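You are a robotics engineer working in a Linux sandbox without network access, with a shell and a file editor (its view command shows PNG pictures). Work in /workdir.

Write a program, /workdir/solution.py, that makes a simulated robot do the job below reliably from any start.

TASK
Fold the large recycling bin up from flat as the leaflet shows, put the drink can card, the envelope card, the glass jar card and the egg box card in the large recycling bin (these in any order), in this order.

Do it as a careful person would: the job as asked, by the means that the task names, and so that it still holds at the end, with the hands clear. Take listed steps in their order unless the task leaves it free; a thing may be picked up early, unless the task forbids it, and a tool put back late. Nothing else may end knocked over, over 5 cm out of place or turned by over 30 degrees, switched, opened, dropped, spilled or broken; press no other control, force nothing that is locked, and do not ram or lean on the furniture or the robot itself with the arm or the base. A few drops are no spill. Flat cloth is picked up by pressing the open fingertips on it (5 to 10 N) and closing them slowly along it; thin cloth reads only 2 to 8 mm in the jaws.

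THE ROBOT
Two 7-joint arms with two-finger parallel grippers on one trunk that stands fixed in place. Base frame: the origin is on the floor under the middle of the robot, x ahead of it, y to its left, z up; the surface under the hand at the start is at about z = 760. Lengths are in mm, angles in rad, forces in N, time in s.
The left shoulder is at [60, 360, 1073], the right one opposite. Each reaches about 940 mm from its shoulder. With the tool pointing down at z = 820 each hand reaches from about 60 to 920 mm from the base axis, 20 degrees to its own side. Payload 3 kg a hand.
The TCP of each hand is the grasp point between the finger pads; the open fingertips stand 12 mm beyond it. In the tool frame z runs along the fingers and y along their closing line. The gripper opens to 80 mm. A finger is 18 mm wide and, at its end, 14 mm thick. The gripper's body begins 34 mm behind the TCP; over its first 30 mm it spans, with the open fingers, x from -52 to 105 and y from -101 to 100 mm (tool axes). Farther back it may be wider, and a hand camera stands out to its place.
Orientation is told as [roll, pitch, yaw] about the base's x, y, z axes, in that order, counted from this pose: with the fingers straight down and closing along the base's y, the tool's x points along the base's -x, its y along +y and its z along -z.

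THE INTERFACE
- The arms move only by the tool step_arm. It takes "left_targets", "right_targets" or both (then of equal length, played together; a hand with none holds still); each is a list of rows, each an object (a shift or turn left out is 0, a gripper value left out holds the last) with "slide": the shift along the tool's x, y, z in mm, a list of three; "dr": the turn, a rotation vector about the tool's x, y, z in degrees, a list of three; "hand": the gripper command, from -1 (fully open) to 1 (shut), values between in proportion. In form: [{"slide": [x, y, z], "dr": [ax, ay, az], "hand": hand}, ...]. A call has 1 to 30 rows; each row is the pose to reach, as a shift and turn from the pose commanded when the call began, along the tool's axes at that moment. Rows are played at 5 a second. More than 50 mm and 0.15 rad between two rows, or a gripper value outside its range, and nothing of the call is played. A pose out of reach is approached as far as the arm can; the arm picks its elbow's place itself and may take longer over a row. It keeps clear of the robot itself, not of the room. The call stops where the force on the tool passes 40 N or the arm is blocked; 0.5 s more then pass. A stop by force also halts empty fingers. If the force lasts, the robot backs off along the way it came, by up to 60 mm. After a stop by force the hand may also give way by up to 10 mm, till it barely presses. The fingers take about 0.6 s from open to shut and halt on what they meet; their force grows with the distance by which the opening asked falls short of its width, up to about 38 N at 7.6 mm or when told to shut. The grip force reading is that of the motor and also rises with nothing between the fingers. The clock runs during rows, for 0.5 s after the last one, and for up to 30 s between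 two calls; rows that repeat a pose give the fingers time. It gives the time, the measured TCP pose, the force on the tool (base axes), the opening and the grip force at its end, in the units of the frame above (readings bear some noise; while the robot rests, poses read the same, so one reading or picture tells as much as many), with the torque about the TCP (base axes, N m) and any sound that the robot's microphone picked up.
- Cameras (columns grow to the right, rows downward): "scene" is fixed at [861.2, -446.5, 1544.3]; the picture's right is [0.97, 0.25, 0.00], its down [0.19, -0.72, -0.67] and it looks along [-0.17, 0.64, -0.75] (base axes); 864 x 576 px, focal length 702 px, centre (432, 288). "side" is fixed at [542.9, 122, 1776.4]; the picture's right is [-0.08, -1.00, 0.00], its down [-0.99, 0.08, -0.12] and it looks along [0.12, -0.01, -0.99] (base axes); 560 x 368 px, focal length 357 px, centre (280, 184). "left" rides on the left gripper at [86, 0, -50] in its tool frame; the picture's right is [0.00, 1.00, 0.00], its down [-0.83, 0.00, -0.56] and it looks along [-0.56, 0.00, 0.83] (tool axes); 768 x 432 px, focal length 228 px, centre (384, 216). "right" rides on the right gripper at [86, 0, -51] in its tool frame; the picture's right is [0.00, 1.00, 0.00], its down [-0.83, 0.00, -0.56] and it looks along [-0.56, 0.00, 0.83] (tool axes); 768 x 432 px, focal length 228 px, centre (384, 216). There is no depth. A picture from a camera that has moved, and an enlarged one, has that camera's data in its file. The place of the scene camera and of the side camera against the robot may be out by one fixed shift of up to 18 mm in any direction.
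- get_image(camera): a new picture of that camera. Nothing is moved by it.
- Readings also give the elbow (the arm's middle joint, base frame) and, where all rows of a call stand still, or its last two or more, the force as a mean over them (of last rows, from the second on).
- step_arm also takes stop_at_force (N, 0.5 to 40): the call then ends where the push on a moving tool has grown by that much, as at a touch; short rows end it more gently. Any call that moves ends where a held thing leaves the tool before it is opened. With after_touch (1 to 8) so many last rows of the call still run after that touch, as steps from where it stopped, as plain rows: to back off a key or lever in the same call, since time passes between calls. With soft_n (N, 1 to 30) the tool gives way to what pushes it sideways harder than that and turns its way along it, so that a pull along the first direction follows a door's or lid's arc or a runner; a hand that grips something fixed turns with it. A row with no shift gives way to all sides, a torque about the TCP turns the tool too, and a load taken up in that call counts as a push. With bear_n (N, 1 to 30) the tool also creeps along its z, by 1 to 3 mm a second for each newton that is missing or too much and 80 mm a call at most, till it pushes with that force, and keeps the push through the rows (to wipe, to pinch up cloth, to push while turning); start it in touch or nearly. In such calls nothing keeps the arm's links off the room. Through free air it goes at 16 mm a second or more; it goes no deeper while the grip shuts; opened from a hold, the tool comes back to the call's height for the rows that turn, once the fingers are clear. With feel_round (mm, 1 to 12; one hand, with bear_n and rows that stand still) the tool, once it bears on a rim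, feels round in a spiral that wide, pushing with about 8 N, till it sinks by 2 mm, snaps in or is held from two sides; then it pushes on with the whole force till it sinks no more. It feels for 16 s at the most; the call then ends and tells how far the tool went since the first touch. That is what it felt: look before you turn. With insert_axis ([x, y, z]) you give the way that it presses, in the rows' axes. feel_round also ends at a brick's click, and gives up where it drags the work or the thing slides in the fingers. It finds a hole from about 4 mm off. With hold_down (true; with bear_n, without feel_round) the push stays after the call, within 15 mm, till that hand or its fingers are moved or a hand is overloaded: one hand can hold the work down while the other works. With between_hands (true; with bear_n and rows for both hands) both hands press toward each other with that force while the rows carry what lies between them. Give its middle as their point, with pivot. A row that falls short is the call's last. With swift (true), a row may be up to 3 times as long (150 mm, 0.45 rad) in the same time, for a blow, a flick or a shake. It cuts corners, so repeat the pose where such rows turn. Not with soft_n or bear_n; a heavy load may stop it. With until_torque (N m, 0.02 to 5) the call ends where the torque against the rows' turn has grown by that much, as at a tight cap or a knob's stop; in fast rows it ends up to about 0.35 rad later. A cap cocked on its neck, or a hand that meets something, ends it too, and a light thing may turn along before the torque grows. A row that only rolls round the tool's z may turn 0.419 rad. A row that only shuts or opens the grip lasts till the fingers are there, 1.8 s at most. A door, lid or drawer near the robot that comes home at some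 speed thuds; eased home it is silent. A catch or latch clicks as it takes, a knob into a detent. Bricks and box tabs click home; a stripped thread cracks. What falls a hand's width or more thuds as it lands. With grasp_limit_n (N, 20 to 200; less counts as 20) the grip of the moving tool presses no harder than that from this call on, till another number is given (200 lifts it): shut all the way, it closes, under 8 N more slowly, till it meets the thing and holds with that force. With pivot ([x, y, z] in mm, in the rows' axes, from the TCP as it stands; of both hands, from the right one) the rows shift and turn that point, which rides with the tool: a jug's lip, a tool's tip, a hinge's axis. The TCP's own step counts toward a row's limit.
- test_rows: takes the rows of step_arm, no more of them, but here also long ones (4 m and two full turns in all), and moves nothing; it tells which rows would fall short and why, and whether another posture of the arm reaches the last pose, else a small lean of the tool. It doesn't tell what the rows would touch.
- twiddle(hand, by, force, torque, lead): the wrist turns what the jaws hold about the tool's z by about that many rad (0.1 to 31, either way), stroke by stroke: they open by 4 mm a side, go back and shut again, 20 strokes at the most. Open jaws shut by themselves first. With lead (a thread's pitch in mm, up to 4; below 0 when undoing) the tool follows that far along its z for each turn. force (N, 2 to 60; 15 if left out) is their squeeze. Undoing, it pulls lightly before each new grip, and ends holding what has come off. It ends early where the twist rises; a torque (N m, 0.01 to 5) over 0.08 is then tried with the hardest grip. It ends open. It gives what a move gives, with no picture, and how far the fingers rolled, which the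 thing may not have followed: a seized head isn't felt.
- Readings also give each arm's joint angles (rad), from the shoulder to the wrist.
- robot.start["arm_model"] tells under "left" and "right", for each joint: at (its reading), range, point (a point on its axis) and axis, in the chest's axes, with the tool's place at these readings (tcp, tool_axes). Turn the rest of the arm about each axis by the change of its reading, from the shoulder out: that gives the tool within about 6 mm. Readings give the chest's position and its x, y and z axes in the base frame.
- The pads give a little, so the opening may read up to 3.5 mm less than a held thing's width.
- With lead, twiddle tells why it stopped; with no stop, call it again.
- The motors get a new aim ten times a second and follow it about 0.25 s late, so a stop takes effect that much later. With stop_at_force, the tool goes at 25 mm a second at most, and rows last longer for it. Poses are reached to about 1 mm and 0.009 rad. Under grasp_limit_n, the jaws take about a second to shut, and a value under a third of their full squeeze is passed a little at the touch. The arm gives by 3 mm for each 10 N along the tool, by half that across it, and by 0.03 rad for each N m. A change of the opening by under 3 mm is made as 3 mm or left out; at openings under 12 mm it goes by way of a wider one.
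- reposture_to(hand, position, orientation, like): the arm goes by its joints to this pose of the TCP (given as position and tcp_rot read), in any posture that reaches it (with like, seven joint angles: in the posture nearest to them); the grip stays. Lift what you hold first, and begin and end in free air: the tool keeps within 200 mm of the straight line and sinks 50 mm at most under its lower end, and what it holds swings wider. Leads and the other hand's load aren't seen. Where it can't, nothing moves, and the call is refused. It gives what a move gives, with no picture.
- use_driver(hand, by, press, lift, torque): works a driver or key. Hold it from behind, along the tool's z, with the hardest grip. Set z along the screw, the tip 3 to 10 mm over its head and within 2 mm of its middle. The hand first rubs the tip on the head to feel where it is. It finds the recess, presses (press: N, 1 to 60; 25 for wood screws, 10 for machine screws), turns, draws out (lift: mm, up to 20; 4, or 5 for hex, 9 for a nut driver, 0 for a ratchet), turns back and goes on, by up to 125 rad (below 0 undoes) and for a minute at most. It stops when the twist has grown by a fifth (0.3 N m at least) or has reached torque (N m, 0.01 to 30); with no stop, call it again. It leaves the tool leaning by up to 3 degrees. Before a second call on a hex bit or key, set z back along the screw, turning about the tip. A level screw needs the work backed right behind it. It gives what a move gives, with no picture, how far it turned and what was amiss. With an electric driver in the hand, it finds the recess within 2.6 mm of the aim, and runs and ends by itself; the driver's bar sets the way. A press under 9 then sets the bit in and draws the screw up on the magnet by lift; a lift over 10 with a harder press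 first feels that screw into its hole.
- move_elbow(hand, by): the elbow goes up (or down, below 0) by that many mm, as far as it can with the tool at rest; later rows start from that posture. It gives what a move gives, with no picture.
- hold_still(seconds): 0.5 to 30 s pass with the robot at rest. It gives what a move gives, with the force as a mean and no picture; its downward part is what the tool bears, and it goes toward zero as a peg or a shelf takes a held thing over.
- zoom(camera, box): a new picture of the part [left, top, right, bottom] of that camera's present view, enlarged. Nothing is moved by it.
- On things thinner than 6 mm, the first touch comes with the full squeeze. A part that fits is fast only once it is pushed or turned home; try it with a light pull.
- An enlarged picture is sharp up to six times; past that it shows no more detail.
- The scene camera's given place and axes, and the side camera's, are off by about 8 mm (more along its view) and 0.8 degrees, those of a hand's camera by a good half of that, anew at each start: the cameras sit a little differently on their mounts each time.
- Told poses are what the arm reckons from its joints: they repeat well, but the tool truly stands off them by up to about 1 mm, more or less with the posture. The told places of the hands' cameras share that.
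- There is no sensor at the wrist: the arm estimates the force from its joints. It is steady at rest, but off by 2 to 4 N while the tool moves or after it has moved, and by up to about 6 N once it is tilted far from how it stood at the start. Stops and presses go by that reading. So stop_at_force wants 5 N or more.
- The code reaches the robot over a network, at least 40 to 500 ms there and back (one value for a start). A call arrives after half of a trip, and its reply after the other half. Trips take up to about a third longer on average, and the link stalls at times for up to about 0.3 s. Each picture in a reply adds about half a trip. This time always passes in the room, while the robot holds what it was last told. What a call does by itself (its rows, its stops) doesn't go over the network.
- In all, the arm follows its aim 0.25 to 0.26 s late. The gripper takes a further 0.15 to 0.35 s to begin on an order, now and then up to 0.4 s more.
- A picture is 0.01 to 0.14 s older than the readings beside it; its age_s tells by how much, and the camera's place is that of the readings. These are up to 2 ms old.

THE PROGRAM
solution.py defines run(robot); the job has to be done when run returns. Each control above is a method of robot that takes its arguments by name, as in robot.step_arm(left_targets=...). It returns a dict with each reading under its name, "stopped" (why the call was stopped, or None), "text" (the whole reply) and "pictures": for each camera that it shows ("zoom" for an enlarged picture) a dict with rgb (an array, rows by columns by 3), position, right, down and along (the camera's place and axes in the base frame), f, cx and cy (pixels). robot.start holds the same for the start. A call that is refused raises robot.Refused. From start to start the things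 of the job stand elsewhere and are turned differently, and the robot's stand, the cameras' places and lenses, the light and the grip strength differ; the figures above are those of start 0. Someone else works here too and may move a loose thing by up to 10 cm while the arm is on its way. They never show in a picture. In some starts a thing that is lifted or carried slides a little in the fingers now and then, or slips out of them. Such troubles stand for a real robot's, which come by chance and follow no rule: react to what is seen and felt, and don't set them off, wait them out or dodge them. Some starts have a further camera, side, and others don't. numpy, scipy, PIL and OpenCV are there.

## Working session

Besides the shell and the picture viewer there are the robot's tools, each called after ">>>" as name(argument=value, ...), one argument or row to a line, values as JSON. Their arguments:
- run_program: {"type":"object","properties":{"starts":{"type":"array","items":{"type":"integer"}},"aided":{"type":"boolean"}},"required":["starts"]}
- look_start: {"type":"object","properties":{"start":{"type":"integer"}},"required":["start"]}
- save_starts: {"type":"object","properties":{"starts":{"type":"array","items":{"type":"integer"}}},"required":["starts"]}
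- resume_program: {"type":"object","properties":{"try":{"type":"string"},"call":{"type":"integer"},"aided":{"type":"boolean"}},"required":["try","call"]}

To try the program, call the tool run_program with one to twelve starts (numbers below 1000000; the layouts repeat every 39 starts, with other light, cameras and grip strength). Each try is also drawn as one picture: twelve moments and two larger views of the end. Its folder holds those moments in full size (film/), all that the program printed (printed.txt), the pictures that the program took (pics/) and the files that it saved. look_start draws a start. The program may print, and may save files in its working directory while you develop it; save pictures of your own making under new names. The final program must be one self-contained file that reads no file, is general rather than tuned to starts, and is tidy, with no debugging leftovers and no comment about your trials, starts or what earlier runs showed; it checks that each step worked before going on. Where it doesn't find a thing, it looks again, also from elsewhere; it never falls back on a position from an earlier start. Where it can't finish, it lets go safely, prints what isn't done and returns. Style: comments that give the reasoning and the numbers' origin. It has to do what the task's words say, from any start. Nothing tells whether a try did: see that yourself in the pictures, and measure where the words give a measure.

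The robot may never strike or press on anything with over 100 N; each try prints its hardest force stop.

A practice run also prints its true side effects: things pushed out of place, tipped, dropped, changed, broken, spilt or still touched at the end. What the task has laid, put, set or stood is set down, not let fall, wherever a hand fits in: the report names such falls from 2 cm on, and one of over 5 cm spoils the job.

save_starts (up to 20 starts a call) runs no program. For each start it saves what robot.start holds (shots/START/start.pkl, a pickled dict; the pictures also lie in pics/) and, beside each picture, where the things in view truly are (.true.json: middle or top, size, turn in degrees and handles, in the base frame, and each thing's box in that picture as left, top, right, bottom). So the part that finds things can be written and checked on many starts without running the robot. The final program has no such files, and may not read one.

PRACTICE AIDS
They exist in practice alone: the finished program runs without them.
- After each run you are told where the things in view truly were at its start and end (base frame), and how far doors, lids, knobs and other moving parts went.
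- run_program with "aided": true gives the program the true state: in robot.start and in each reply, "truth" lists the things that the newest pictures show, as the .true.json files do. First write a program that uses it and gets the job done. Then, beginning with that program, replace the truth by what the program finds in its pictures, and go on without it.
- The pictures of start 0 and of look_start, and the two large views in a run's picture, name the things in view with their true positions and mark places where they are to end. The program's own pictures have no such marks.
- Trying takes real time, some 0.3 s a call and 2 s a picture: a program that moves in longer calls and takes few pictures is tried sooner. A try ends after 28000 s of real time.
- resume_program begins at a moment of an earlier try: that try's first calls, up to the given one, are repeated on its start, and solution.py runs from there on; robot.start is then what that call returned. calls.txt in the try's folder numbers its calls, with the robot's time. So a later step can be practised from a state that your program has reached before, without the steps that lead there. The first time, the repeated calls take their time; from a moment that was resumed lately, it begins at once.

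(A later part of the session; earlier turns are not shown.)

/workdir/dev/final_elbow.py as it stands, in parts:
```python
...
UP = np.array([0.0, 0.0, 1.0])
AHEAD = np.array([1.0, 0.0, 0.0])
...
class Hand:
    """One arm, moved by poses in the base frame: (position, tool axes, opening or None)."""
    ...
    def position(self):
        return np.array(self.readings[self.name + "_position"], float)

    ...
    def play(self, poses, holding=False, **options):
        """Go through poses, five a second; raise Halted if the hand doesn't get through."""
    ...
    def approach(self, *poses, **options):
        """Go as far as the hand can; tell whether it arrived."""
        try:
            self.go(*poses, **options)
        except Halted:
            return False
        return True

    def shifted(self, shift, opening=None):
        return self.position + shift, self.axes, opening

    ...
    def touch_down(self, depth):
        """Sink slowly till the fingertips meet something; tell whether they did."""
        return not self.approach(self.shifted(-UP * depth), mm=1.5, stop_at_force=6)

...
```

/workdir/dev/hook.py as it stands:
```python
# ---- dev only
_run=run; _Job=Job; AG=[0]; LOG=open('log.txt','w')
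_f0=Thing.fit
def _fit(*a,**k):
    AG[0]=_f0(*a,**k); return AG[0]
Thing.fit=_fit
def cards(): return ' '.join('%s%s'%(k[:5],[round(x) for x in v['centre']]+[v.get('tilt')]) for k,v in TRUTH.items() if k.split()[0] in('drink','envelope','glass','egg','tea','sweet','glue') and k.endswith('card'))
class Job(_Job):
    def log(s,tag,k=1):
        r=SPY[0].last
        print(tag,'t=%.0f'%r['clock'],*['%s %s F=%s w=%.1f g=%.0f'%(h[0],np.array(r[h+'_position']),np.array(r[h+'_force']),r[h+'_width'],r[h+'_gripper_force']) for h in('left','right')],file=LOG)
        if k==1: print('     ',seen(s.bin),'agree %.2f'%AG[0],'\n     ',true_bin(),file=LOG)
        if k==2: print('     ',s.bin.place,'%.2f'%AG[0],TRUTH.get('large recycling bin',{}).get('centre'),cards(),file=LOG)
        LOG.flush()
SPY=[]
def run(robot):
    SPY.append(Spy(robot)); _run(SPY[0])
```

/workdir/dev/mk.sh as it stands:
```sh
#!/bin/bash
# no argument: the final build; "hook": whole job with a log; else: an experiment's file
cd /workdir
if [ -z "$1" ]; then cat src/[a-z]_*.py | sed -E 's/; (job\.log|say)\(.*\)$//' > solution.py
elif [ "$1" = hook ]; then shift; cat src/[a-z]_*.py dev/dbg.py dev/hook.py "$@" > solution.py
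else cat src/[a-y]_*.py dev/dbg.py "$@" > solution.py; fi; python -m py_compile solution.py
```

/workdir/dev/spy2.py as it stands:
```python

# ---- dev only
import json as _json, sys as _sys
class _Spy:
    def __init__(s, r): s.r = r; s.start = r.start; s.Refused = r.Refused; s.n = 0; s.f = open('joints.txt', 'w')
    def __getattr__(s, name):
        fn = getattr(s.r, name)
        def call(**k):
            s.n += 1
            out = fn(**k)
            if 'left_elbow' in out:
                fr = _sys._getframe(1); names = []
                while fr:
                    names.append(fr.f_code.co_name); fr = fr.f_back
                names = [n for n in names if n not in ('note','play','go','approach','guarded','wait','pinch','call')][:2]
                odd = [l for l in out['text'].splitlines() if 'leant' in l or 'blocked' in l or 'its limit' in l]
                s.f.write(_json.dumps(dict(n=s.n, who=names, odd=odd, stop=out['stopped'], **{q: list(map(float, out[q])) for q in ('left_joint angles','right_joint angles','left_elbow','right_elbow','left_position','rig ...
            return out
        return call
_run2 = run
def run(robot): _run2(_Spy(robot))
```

```bash
cd /workdir; cat runs/099_*/printed.txt; python3 dev/sheet.py 099 >/dev/null; awk '{printf "%s:%s:%s ", $1,$2,substr($4,1,4)} END{print ""}' runs/099_start500175/calls.txt | cut -c1-4200
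```

```text
1:1.5:step 2:1.9:get_ 3:4.2:step 4:4.6:get_ 5:6.8:step 6:7.2:get_ 7:10.4:step 8:10.7:get_ 9:14.1:step 10:14.5:get_ 11:18.5:step 12:21.2:step 13:23.6:step 14:25.4:step 15:27.1:step 16:28.5:step 17:28.8:get_ 18:31.3:step 19:33.7:step 20:35.7:step 21:37.0:step 22:38.7:step 23:39.0:get_ 24:43.0:step 25:43.4:get_ 26:47.4:step 27:50.0:step 28:53.5:step 29:54.7:step 30:56.4:step 31:56.8:get_ 32:60.0:step 33:62.9:step 34:69.8:step 35:71.2:step 36:72.5:step 37:74.3:step 38:74.7:get_ 39:77.4:step 40:80.0:step 41:82.1:step 42:83.5:step 43:84.9:step 44:86.4:step 45:86.7:get_ 46:89.2:step 47:91.8:step 48:95.4:step 49:96.6:step 50:98.3:step 51:98.6:get_ 52:101.6:step 53:104.6:step 54:108.3:step 55:109.5:step 56:111.2:step 57:111.5:get_ 58:115.6:step 59:115.9:get_ 60:119.1:step 61:119.5:get_ 62:122.8:step 63:123.2:get_ 64:126.8:step 65:129.3:repo 66:133.1:step 67:135.5:step 68:137.5:step 69:139.1:step 70:139.4:get_ 71:142.8:step 72:144.8:step 73:151.5:step 74:160.3:hold 75:163.0:step 76:164.6:step 77:165.0:get_ 78:168.0:step 79:170.0:step 80:176.7:step 81:185.6:hold 82:188.0:step 83:189.7:step 84:190.0:get_ 85:192.2:step 86:193.6:step 87:200.5:step 88:202.1:step 89:205.7:step 90:207.2:step 91:208.7:step 92:211.7:step 93:212.1:get_ 94:214.4:step 95:216.2:step 96:217.9:step 97:218.9:step 98:219.3:get_ 99:221.7:step 100:226.6:step 101:228.2:step 102:231.0:step 103:232.8:step 104:233.1:get_ 105:235.7:step 106:240.6:step 107:242.3:step 108:245.4:step 109:247.1:step 110:247.4:get_ 111:249.6:step 112:251.1:repo 113:255.8:step 114:257.8:step 115:259.4:step 116:259.8:get_ 117:261.9:step 118:263.7:step 119:264.8:step 120:265.1:get_ 121:269.8:step 122:272.4:step 123:277.1:step 124:279.1:step 125:281.4:step 126:283.2:step 127:285.5:step 128:287.6:step 129:289.0:step 130:291.2:step 131:293.6:step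 132:295.0:step 133:296.6:step 134:296.9:get_ 135:299.1:step 136:300.6:step 137:302.2:step 138:304.2:step 139:306.1:step 140:307.7:step 141:314.1:step 142:316.0:step 143:317.4:step 144:320.9:step 145:321.3:get_ 146:324.3:step 147:325.9:step 148:327.6:step 149:328.7:step 150:329.1:get_ 151:331.6:step 152:336.5:step 153:338.1:step 154:341.0:step 155:342.3:step 156:342.6:get_ 157:345.4:step 158:350.2:step 159:351.9:step 160:354.8:step 161:356.0:step 162:356.3:get_ 163:358.5:step 164:360.4:repo 165:365.0:step 166:367.2:step 167:369.1:step 168:369.4:get_ 169:371.5:step 170:373.2:step 171:374.2:step 172:374.6:get_ 173:379.2:step 174:381.9:step 175:386.5:step 176:388.7:step 177:390.7:step 178:392.3:step 179:393.4:step 180:396.4:step 181:397.8:step 182:400.1:step 183:402.3:step 184:403.8:step 185:405.3:step 186:405.6:get_ 187:407.7:step 188:409.3:step 189:411.0:step 190:415.2:step 191:417.2:step 192:419.1:step 193:420.7:step 194:422.6:step 195:424.4:step 196:426.0:step 197:429.5:step 198:429.9:get_ 199:434.0:step 200:438.2:step 201:438.6:get_ 202:442.5:step 203:442.9:get_ 204:446.2:step 205:446.5:get_ 206:452.3:step 207:452.6:get_ 208:453.2:zoom 209:459.2:step 210:459.6:get_ 211:460.2:zoom 212:463.8:step 213:464.2:get_ 214:466.0:step 215:468.2:step 216:469.8:step 217:471.0:step 218:472.3:step 219:475.9:step 220:476.3:get_ 221:478.3:step 222:479.6:step 223:483.2:step 224:485.5:step 225:486.7:step 226:488.2:step 227:488.6:get_ 228:492.8:step 229:493.1:get_ 230:495.3:step 231:497.2:step 232:498.8:step 233:500.0:step 234:501.3:step 235:504.9:step 236:505.3:get_ 237:507.4:step 238:508.8:step 239:512.6:step 240:514.8:step 241:516.1:step 242:517.5:step 243:517.9:get_ 244:522.1:step 245:522.4:get_ 246:524.1:step 247:526.2:step 248:527.9:step 249:529.1:step 250:530.3:step 251:534.0:step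 252:534.4:get_ 253:536.1:step 254:537.3:step 255:541.0:step 256:543.3:step 257:544.5:step 258:545.9:step 259:546.3:get_ 260:550.5:step 261:550.8:get_ 262:552.7:step 263:554.8:step 264:556.5:step 265:557.7:step 266:559.0:step 267:562.6:step 268:563.0:get_ 269:564.7:step 270:566.0:step 271:569.5:step 272:571.8:step 273:573.0:step 274:574.3:step 275:574.6:get_ 276:581.0:step 277:582.2:step 
```

View /workdir/dev/sheet_099.png

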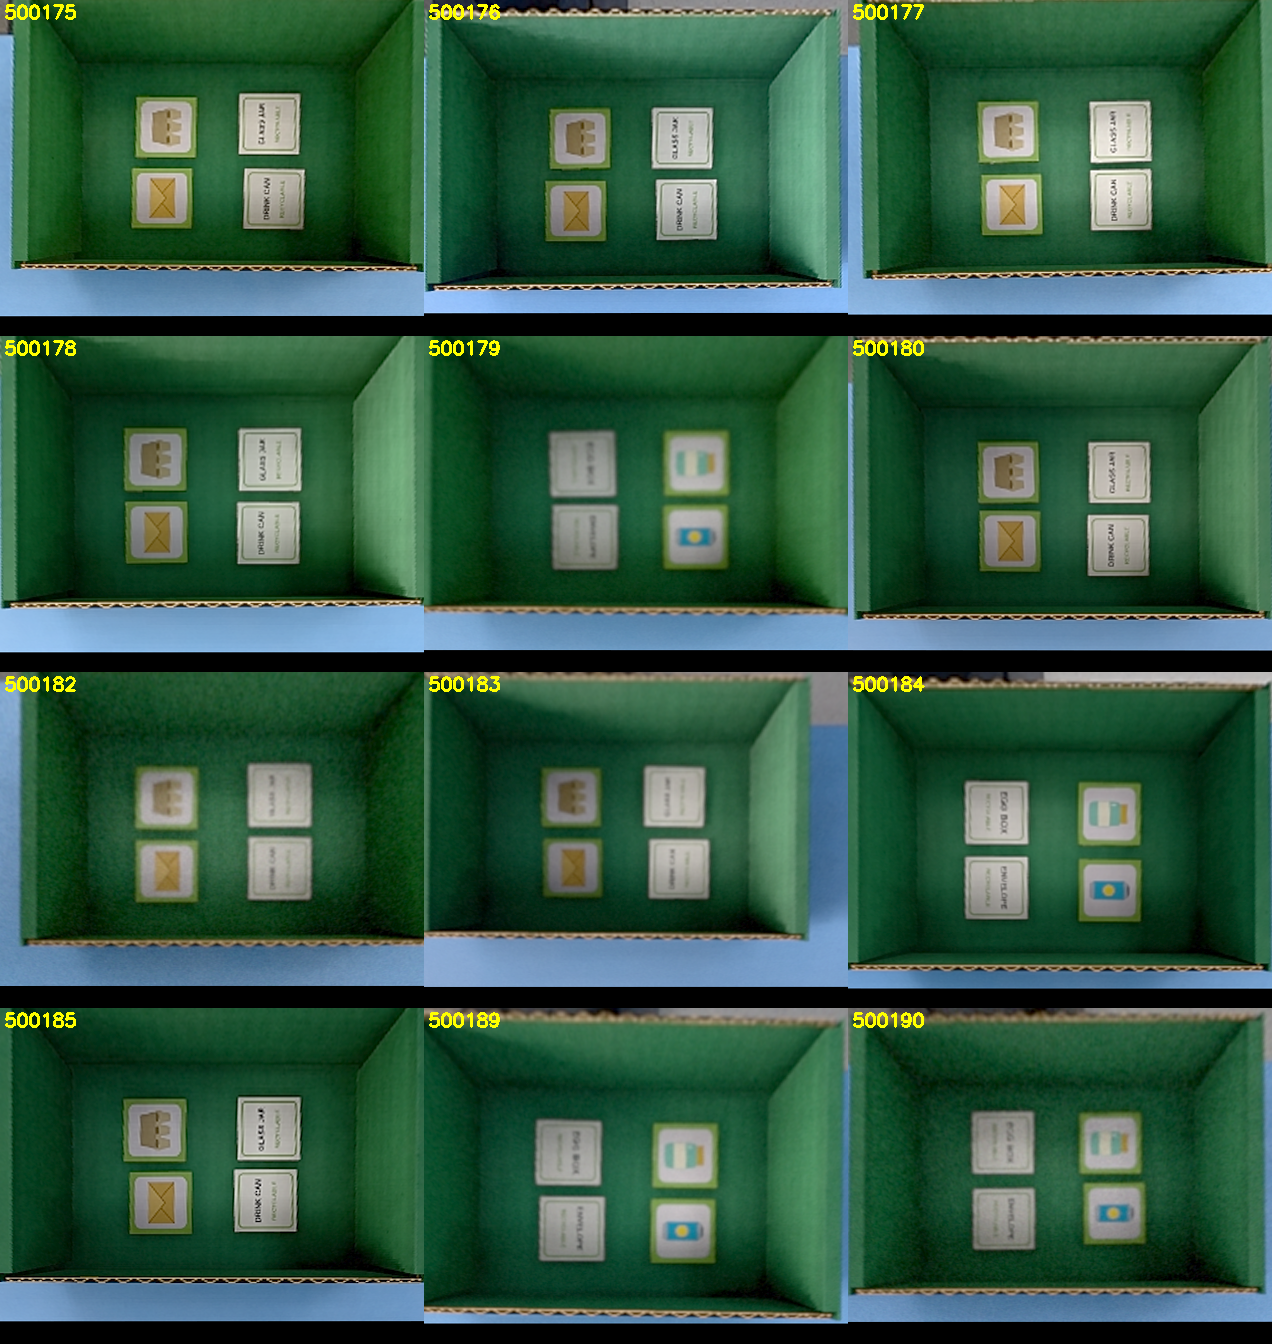

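```bash
cd /workdir; cat > solution.py <<'E'
def run(robot):
    print("\n".join(l for l in robot.start["text"].splitlines() if not l.startswith(("right","chest"))))
E
```

```text
(no output)
```

>>> resume_program(
  try="099_start500175",
  call=13,
)

```text
start 500175: the program ran to its end; ended at 24 s after 0 calls; force stops 1, the hardest at 40 N; side effects: big bin is still touched; picture: runs/100_start500175/film.png
truly, at the start (base frame, mm): large recycling bin middle [644.0, 284.0, 761.0], turned 23.0 degrees; drink can card middle [608.0, -171.0, 786.0], turned 82.0 degrees; large recycling bin top [642.0, 288.0, 762.0], turned 23.0 degrees; envelope card middle [621.0, -80.0, 786.0], turned 82.0 degrees; glass jar card middle [555.0, -140.0, 786.0], turned 82.0 degrees; egg box card middle [568.0, -49.0, 786.0], turned 82.0 degrees; glue tube card middle [562.0, -95.0, 786.0], turned 82.0 degrees; large recycling bin back wall middle [613.0, 357.0, 761.0], turned to 0.0 degrees (shut 90.0, open 0.0); large recycling bin left back ear middle [525.0, 318.0, 761.0], turned to 0.0 degrees (shut 90.0, open 0.0); tea bag card middle [614.0, -126.0, 786.0], turned 82.0 degrees; card holder middle [590.0, -99.0, 769.0], turned 82.0 degrees; large recycling bin left outer wall middle [548.0, 243.0, 761.0], turned to 0.0 degrees (shut 90.0, open 0.0); large recycling bin right back ear middle [702.0, 393.0, 761.0], turned to -0.0 degrees (shut 90.0, open 0.0); large recycling bin left wall top middle [519.0, 231.0, 761.0], turned to 0.0 degrees (shut 90.0, open 0.0); large recycling bin left inner wall middle [491.0, 220.0, 761.0], turned to 0.0 degrees (shut 90.0, open 0.0); sweet wrapper card middle [627.0, -34.0, 786.0], turned 82.0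 degrees
truly, at the end (base frame, mm): large recycling bin middle [573.0, 283.0, 761.0], turned 23.0 degrees; drink can card middle [608.0, -171.0, 786.0], turned 82.0 degrees; large recycling bin top [571.0, 287.0, 762.0], turned 23.0 degrees; envelope card middle [621.0, -80.0, 786.0], turned 82.0 degrees; glass jar card middle [555.0, -140.0, 786.0], turned 82.0 degrees; egg box card middle [568.0, -49.0, 786.0], turned 82.0 degrees; large recycling bin back wall middle [541.0, 356.0, 761.0], turned to 0.6 degrees (shut 90.0, open 0.0); large recycling bin front wall middle [604.0, 210.0, 761.0], turned to 0.6 degrees (shut 90.0, open 0.0); large recycling bin left outer wall middle [477.0, 242.0, 761.0], turned to 0.2 degrees (shut 90.0, open 0.0); large recycling bin left back ear middle [454.0, 317.0, 762.0], turned to 0.7 degrees (shut 90.0, open 0.0); large recycling bin left front ear middle [516.0, 174.0, 761.0], turned to 0.4 degrees (shut 90.0, open 0.0); large recycling bin right outer wall middle [669.0, 325.0, 761.0], turned to 0.5 degrees (shut 90.0, open 0.0); large recycling bin left wall top middle [449.0, 230.0, 761.0], turned to -0.0 degrees (shut 90.0, open 0.0); large recycling bin right back ear middle [630.0, 393.0, 762.0], turned to 1.0 degrees (shut 90.0, open 0.0); large recycling bin right front ear middle [691.0, 250.0, 762.0], turned to 0.7 degrees (shut 90.0, open 0.0); large recycling bin right wall top middle [697.0, 337.0, 762.0], turned to -0.1 degrees (shut 90.0, open 0.0)
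truly, parts that move: large recycling bin back wall turns from 90 (shut) to 0 (open) degrees: 0 at the start, 0 to 0.6 on the way, 0.6 at the end; large recycling bin left back ear turns from 90 (shut) to 0 (open) degrees: 0 at the start, 0 to 0.7 on the way, 0.7 at the end; large recycling bin left outer wall turns from 90 (shut) to 0 (open) degrees: 0 at the start, 0 to 0.2 on the way, 0.2 at the end; large recycling bin right back ear turns from 90 (shut) to 0 (open) degrees: -0 at the start, -0 to 1 on the way, 1 at the end; large recycling bin left wall top turns from 90 (shut) to 0 (open) degrees: 0 at the start, 0 to 0 on the way, -0 at the end; large recycling bin left inner wall turns from 90 (shut) to 0 (open) degrees: 0 at the start, 0 to 0 on the way, 0 at the end; large recycling bin right outer wall turns from 90 (shut) to 0 (open) degrees: 0 at the start, 0 to 0.8 on the way, 0.5 at the end; large recycling bin front wall turns from 90 (shut) to 0 (open) degrees: 0 at the start, 0 to 0.6 on the way, 0.6 at the end
clock: 23.6
left_position: [557.0, 282.9, 777.8]
left_tcp_rot: [0.269, 0.0, -1.569]
left_force: [1.0, 1.8, -2.9]
left_torque: [-0.09, -0.01, -0.1]
left_width: 0.1
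left_gripper_force: 0.0
left_joint angles: [0.262, 0.469, -0.129, 2.496, -0.195, -0.087, -1.216]
left_elbow: [271.1, 314.0, 1318.0]
left joints allow a turn about the tool's z of: [3.316, -4.538]
stops so far: 1, the hardest at 40 N
stopped in row 8 (left hand): the force on the tool passed its limit at 40 N (the readings are from after the stop); the commanded pose is now the measured one
```

>>> resume_program(
  try="099_start500175",
  call=41,
)

```text
start 500175: the program ran to its end; ended at 82 s after 0 calls; force stops 2, the hardest at 40 N; side effects: big bin is still touched; picture: runs/101_start500175/film.png
truly, at the start (base frame, mm): large recycling bin middle [644.0, 284.0, 761.0], turned 23.0 degrees; drink can card middle [608.0, -171.0, 786.0], turned 82.0 degrees; large recycling bin top [642.0, 288.0, 762.0], turned 23.0 degrees; envelope card middle [621.0, -80.0, 786.0], turned 82.0 degrees; glass jar card middle [555.0, -140.0, 786.0], turned 82.0 degrees; egg box card middle [568.0, -49.0, 786.0], turned 82.0 degrees; glue tube card middle [562.0, -95.0, 786.0], turned 82.0 degrees; large recycling bin back wall middle [613.0, 357.0, 761.0], turned to 0.0 degrees (shut 90.0, open 0.0); large recycling bin left back ear middle [525.0, 318.0, 761.0], turned to 0.0 degrees (shut 90.0, open 0.0); tea bag card middle [614.0, -126.0, 786.0], turned 82.0 degrees; card holder middle [590.0, -99.0, 769.0], turned 82.0 degrees; large recycling bin left outer wall middle [548.0, 243.0, 761.0], turned to 0.0 degrees (shut 90.0, open 0.0); large recycling bin right back ear middle [702.0, 393.0, 761.0], turned to -0.0 degrees (shut 90.0, open 0.0); large recycling bin left wall top middle [519.0, 231.0, 761.0], turned to 0.0 degrees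 (shut 90.0, open 0.0); large recycling bin left inner wall middle [491.0, 220.0, 761.0], turned to 0.0 degrees (shut 90.0, open 0.0); sweet wrapper card middle [627.0, -34.0, 786.0], turned 82.0 degrees
truly, at the end (base frame, mm): large recycling bin middle [474.0, 274.0, 761.0], turned 71.0 degrees; drink can card middle [608.0, -171.0, 786.0], turned 82.0 degrees; envelope card middle [621.0, -80.0, 786.0], turned 82.0 degrees; glass jar card middle [555.0, -140.0, 786.0], turned 82.0 degrees; egg box card middle [568.0, -49.0, 786.0], turned 82.0 degrees; large recycling bin back wall middle [399.0, 300.0, 761.0], turned to 0.4 degrees (shut 90.0, open 0.0); large recycling bin left back ear middle [370.0, 208.0, 761.0], turned to 0.4 degrees (shut 90.0, open 0.0); large recycling bin left outer wall middle [441.0, 175.0, 761.0], turned to 0.1 degrees (shut 90.0, open 0.0); large recycling bin front wall middle [550.0, 248.0, 761.0], turned to 0.1 degrees (shut 90.0, open 0.0); large recycling bin right back ear middle [432.0, 389.0, 761.0], turned to 0.6 degrees (shut 90.0, open 0.0); large recycling bin right outer wall middle [508.0, 373.0, 761.0], turned to 0.1 degrees (shut 90.0, open 0.0); large recycling bin left wall top middle [431.0, 146.0, 761.0], turned to -0.1 degrees (shut 90.0, open 0.0); large recycling bin left front ear middle [517.0, 158.0, 761.0], turned to 0.3 degrees (shut 90.0, open 0.0); large recycling bin right wall top middle [518.0, 402.0, 761.0], turned to -0.0 degrees (shut 90.0, open 0.0); large recycling bin right front ear middle [579.0, 339.0, 761.0], turned to 0.4 degrees (shut 90.0, open 0.0); large recycling bin left inner wall middle [421.0, 117.0, 761.0], turned to -0.1 degrees (shut 90.0, open 0.0)
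truly, parts that move: large recycling bin back wall turns from 90 (shut) to 0 (open) degrees: 0 at the start, 0 to 0.6 on the way, 0.4 at the end; large recycling bin left back ear turns from 90 (shut) to 0 (open) degrees: 0 at the start, 0 to 0.7 on the way, 0.4 at the end; large recycling bin left outer wall turns from 90 (shut) to 0 (open) degrees: 0 at the start, 0 to 0.2 on the way, 0.1 at the end; large recycling bin right back ear turns from 90 (shut) to 0 (open) degrees: -0 at the start, -0 to 1 on the way, 0.6 at the end; large recycling bin left wall top turns from 90 (shut) to 0 (open) degrees: 0 at the start, -0.1 to 0 on the way, -0.1 at the end; large recycling bin left inner wall turns from 90 (shut) to 0 (open) degrees: 0 at the start, -0.1 to 0 on the way, -0.1 at the end; large recycling bin front wall turns from 90 (shut) to 0 (open) degrees: 0.6 at the start, 0.1 to 0.6 on the way, 0.1 at the end; large recycling bin left front ear turns from 90 (shut) to 0 (open) degrees: 0.4 at the start, 0.3 to 0.4 on the way, 0.3 at the end
clock: 82.1
left_position: [443.9, 278.3, 777.9]
left_tcp_rot: [-0.271, 0.002, -1.571]
left_force: [1.3, 0.0, 1.4]
left_torque: [0.14, 0.37, -0.08]
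left_width: 8.3
left_gripper_force: 0.3
left_joint angles: [-0.098, 0.332, 0.264, 2.545, -0.084, 0.545, -1.33]
left_elbow: [240.1, 356.0, 1346.0]
left joints allow a turn about the tool's z of: [2.967, -4.189]
stops so far: 2, the hardest at 40 N
stopped in row 6 (left hand): the force on the tool passed its limit at 40 N (the readings are from after the stop); the commanded pose is now the measured one
```

```bash
cd /workdir; cat > dev/p2.py <<'E'
def run(robot):
    readings=dict(robot.start); L=Hand(robot,'left',readings)
    def show(tag): print(tag,'t=%.1f'%readings['clock'],L.position.round(1),'F',readings['left_force'],'w',L.width,'g',readings['left_gripper_force'],(readings['stopped'] or '')[:70])
    show('start'); p0=L.position; ax=L.axes; ia=(-UP@ax).tolist()
    for k in range(10):
        op = 0 if k%2==0 else None
        n=(1,1,2,2,3,3,4,4,6,6)[k]
        p=L.position
        try: L.play([L.shifted(0)]*3+[(p+AHEAD*2*(i+1),ax,op) for i in range(n)],bear_n=5,insert_axis=ia)
        except Halted: pass
        show('op=%s n=%d'%(op,n))
        L.approach((p0+UP*12,ax,0),(p0+UP*12,ax,0),(p0+UP*8,ax,0)); show('   air')
        L.touch_down(14); show('   touch')
E
dev/mk.sh dev/p2.py
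```

```text
(no output)
```

>>> resume_program(
  try="099_start500175",
  call=40,
)

```text
start 500175: the program ran to its end; ended at 140 s after 30 calls; force stops 1, the hardest at 40 N; side effects: big bin back is still touched; picture: runs/102_start500175/film.png
truly, at the start (base frame, mm): large recycling bin middle [644.0, 284.0, 761.0], turned 23.0 degrees; drink can card middle [608.0, -171.0, 786.0], turned 82.0 degrees; large recycling bin top [642.0, 288.0, 762.0], turned 23.0 degrees; envelope card middle [621.0, -80.0, 786.0], turned 82.0 degrees; glass jar card middle [555.0, -140.0, 786.0], turned 82.0 degrees; egg box card middle [568.0, -49.0, 786.0], turned 82.0 degrees; glue tube card middle [562.0, -95.0, 786.0], turned 82.0 degrees; large recycling bin back wall middle [613.0, 357.0, 761.0], turned to 0.0 degrees (shut 90.0, open 0.0); large recycling bin left back ear middle [525.0, 318.0, 761.0], turned to 0.0 degrees (shut 90.0, open 0.0); tea bag card middle [614.0, -126.0, 786.0], turned 82.0 degrees; card holder middle [590.0, -99.0, 769.0], turned 82.0 degrees; large recycling bin left outer wall middle [548.0, 243.0, 761.0], turned to 0.0 degrees (shut 90.0, open 0.0); large recycling bin right back ear middle [702.0, 393.0, 761.0], turned to -0.0 degrees (shut 90.0, open 0.0); large recycling bin left wall top middle [519.0, 231.0, 761.0], turned to 0.0 degrees (shut 90.0, open 0.0); large recycling bin left inner wall middle [491.0, 220.0, 761.0], turned to 0.0 degrees (shut 90.0, open 0.0); sweet wrapper card middle [627.0, -34.0, 786.0], turned 82.0 degrees
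truly, at the end (base frame, mm): large recycling bin middle [514.0, 276.0, 761.0], turned 71.0 degrees; drink can card middle [608.0, -171.0, 786.0], turned 82.0 degrees; large recycling bin top [510.0, 277.0, 762.0], turned 71.0 degrees; envelope card middle [621.0, -80.0, 786.0], turned 82.0 degrees; glass jar card middle [555.0, -140.0, 786.0], turned 82.0 degrees; egg box card middle [568.0, -49.0, 786.0], turned 82.0 degrees; large recycling bin back wall middle [439.0, 302.0, 761.0], turned to -0.0 degrees (shut 90.0, open 0.0); large recycling bin left back ear middle [410.0, 211.0, 761.0], turned to 0.4 degrees (shut 90.0, open 0.0); large recycling bin left outer wall middle [480.0, 177.0, 761.0], turned to 0.1 degrees (shut 90.0, open 0.0); large recycling bin right back ear middle [472.0, 392.0, 761.0], turned to 0.6 degrees (shut 90.0, open 0.0); large recycling bin left wall top middle [470.0, 148.0, 761.0], turned to -0.1 degrees (shut 90.0, open 0.0); large recycling bin right outer wall middle [548.0, 375.0, 761.0], turned to 0.0 degrees (shut 90.0, open 0.0); large recycling bin front wall middle [590.0, 250.0, 761.0], turned to 0.2 degrees (shut 90.0, open 0.0); large recycling bin left inner wall middle [461.0, 120.0, 761.0], turned to -0.1 degrees (shut 90.0, open 0.0); large recycling bin left front ear middle [557.0, 160.0, 761.0], turned to 0.3 degrees (shut 90.0, open 0.0); large recycling bin right wall top middle [558.0, 404.0, 761.0], turned to -0.0 degrees (shut 90.0, open 0.0)
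truly, parts that move: large recycling bin back wall turns from 90 (shut) to 0 (open) degrees: 0 at the start, 0 to 0.6 on the way, -0 at the end; large recycling bin left back ear turns from 90 (shut) to 0 (open) degrees: 0 at the start, 0 to 0.7 on the way, 0.4 at the end; large recycling bin left outer wall turns from 90 (shut) to 0 (open) degrees: 0 at the start, 0 to 0.2 on the way, 0.1 at the end; large recycling bin right back ear turns from 90 (shut) to 0 (open) degrees: -0 at the start, -0 to 1 on the way, 0.6 at the end; large recycling bin left wall top turns from 90 (shut) to 0 (open) degrees: 0 at the start, -0.1 to 0 on the way, -0.1 at the end; large recycling bin left inner wall turns from 90 (shut) to 0 (open) degrees: 0 at the start, -0.1 to 0 on the way, -0.1 at the end; large recycling bin front wall turns from 90 (shut) to 0 (open) degrees: 0.6 at the start, 0.2 to 0.6 on the way, 0.2 at the end; large recycling bin left front ear turns from 90 (shut) to 0 (open) degrees: 0.4 at the start, 0.3 to 0.4 on the way, 0.3 at the end
n=1 t=87.0 [434.9 282.1 776.5] F [-0.6, 1.7, 5.3] w 0.0 g 26.6 
   air t=88.5 [433.1 281.8 783.4] F [1.2, -0.6, -1.1] w 0.0 g 27.7 
   touch t=90.9 [433.2 282.4 777.4] F [1.2, -0.5, 0.4] w 0.0 g 27.0 stopped in row 8 (left hand): the force on the tool changed by as much
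op=0 n=2 t=92.7 [437.1 282.1 776.5] F [-1.5, -1.5, 4.4] w 0.0 g 26.9 
   air t=94.2 [433.2 282.2 783.3] F [0.6, -0.4, -1.1] w 0.0 g 27.0 
   touch t=96.6 [433.3 282.2 777.2] F [-1.2, 0.1, 0.8] w 0.0 g 27.0 stopped in row 7 (left hand): the force on the tool changed by as much
op=None n=2 t=98.4 [436.4 282.2 776.4] F [-2.3, 0.1, 5.5] w 0.0 g 26.9 
   air t=99.9 [433.1 281.5 783.1] F [1.9, 0.0, -1.1] w 0.0 g 27.1 
   touch t=102.2 [433.2 281.6 777.1] F [0.4, -0.1, 0.8] w 0.0 g 26.9 stopped in row 8 (left hand): the force on the tool changed by as much
op=0 n=3 t=104.3 [439.2 281.6 776.7] F [-1.0, -0.5, 5.2] w 0.0 g 27.3 
   air t=105.7 [433.  281.8 784. ] F [0.5, 0.6, -1.8] w 0.0 g 26.8 
   touch t=108.2 [433.2 282.2 777.1] F [0.3, 1.1, 0.8] w 0.0 g 27.3 stopped in row 7 (left hand): the force on the tool changed by as much
op=None n=3 t=110.2 [438.6 281.7 776.5] F [-1.1, 1.5, 5.6] w 0.0 g 27.3 
   air t=111.7 [433.4 281.9 783.4] F [0.0, 1.2, 1.4] w 0.0 g 26.6 
   touch t=114.2 [433.8 282.1 776.9] F [0.6, 1.2, 2.8] w 0.0 g 27.2 stopped in row 8 (left hand): the force on the tool changed by as much
op=0 n=4 t=116.5 [441.2 282.5 776.8] F [-1.1, 0.6, 4.7] w 0.0 g 26.7 
   air t=118.0 [432.6 280.9 784. ] F [0.1, 0.2, -0.7] w 0.0 g 27.8 
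   touch t=120.5 [432.8 280.9 777. ] F [0.2, 0.0, 0.9] w 0.0 g 27.3 stopped in row 9 (left hand): the force on the tool changed by as much
op=None n=4 t=122.7 [441.  281.6 776.6] F [-2.6, 0.7, 4.5] w 0.0 g 27.6 
   air t=124.2 [432.6 281.6 783.6] F [0.8, 2.1, -0.9] w 0.0 g 27.3 
   touch t=126.6 [432.7 281.7 777.4] F [-0.1, 1.4, 0.4] w 0.0 g 27.2 stopped in row 8 (left hand): the force on the tool changed by as much
op=0 n=6 t=129.2 [444.4 282.1 776.6] F [-2.5, -0.3, 6.0] w 0.0 g 27.1 
   air t=130.7 [433.  281.3 784.1] F [1.5, 1.0, -1.1] w 0.0 g 27.3 
   touch t=133.1 [433.2 280.9 777.2] F [1.5, 0.9, 0.9] w 0.0 g 27.8 stopped in row 8 (left hand): the force on the tool changed by as much
op=None n=6 t=135.7 [444.8 281.4 776.6] F [-0.1, 0.9, 5.5] w 0.0 g 27.1 
   air t=137.2 [433.  282.1 783.7] F [1.3, -0.7, 1.1] w 0.0 g 26.3 
   touch t=139.6 [433.  282.1 777. ] F [2.0, 0.2, 3.4] w 0.0 g 27.3 stopped in row 8 (left hand): the force on the tool changed by as much
```

```bash
cd /workdir; sed -i "s/'left_force','right_force')})/'left_force','right_force')}, w=[out['left_width'],out['right_width']], g=[out['left_gripper_force'],out['right_gripper_force']], heard=str(out.get('heard')))/" dev/spy2.py; cat dev/final_elbow.py dev/spy2.py > solution.py; python -m py_compile solution.py && grep -n "heard=" dev/spy2.py | cut -c1-60
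```

```text
17:                s.f.write(_json.dumps(dict(n=s.n, who=nam
```

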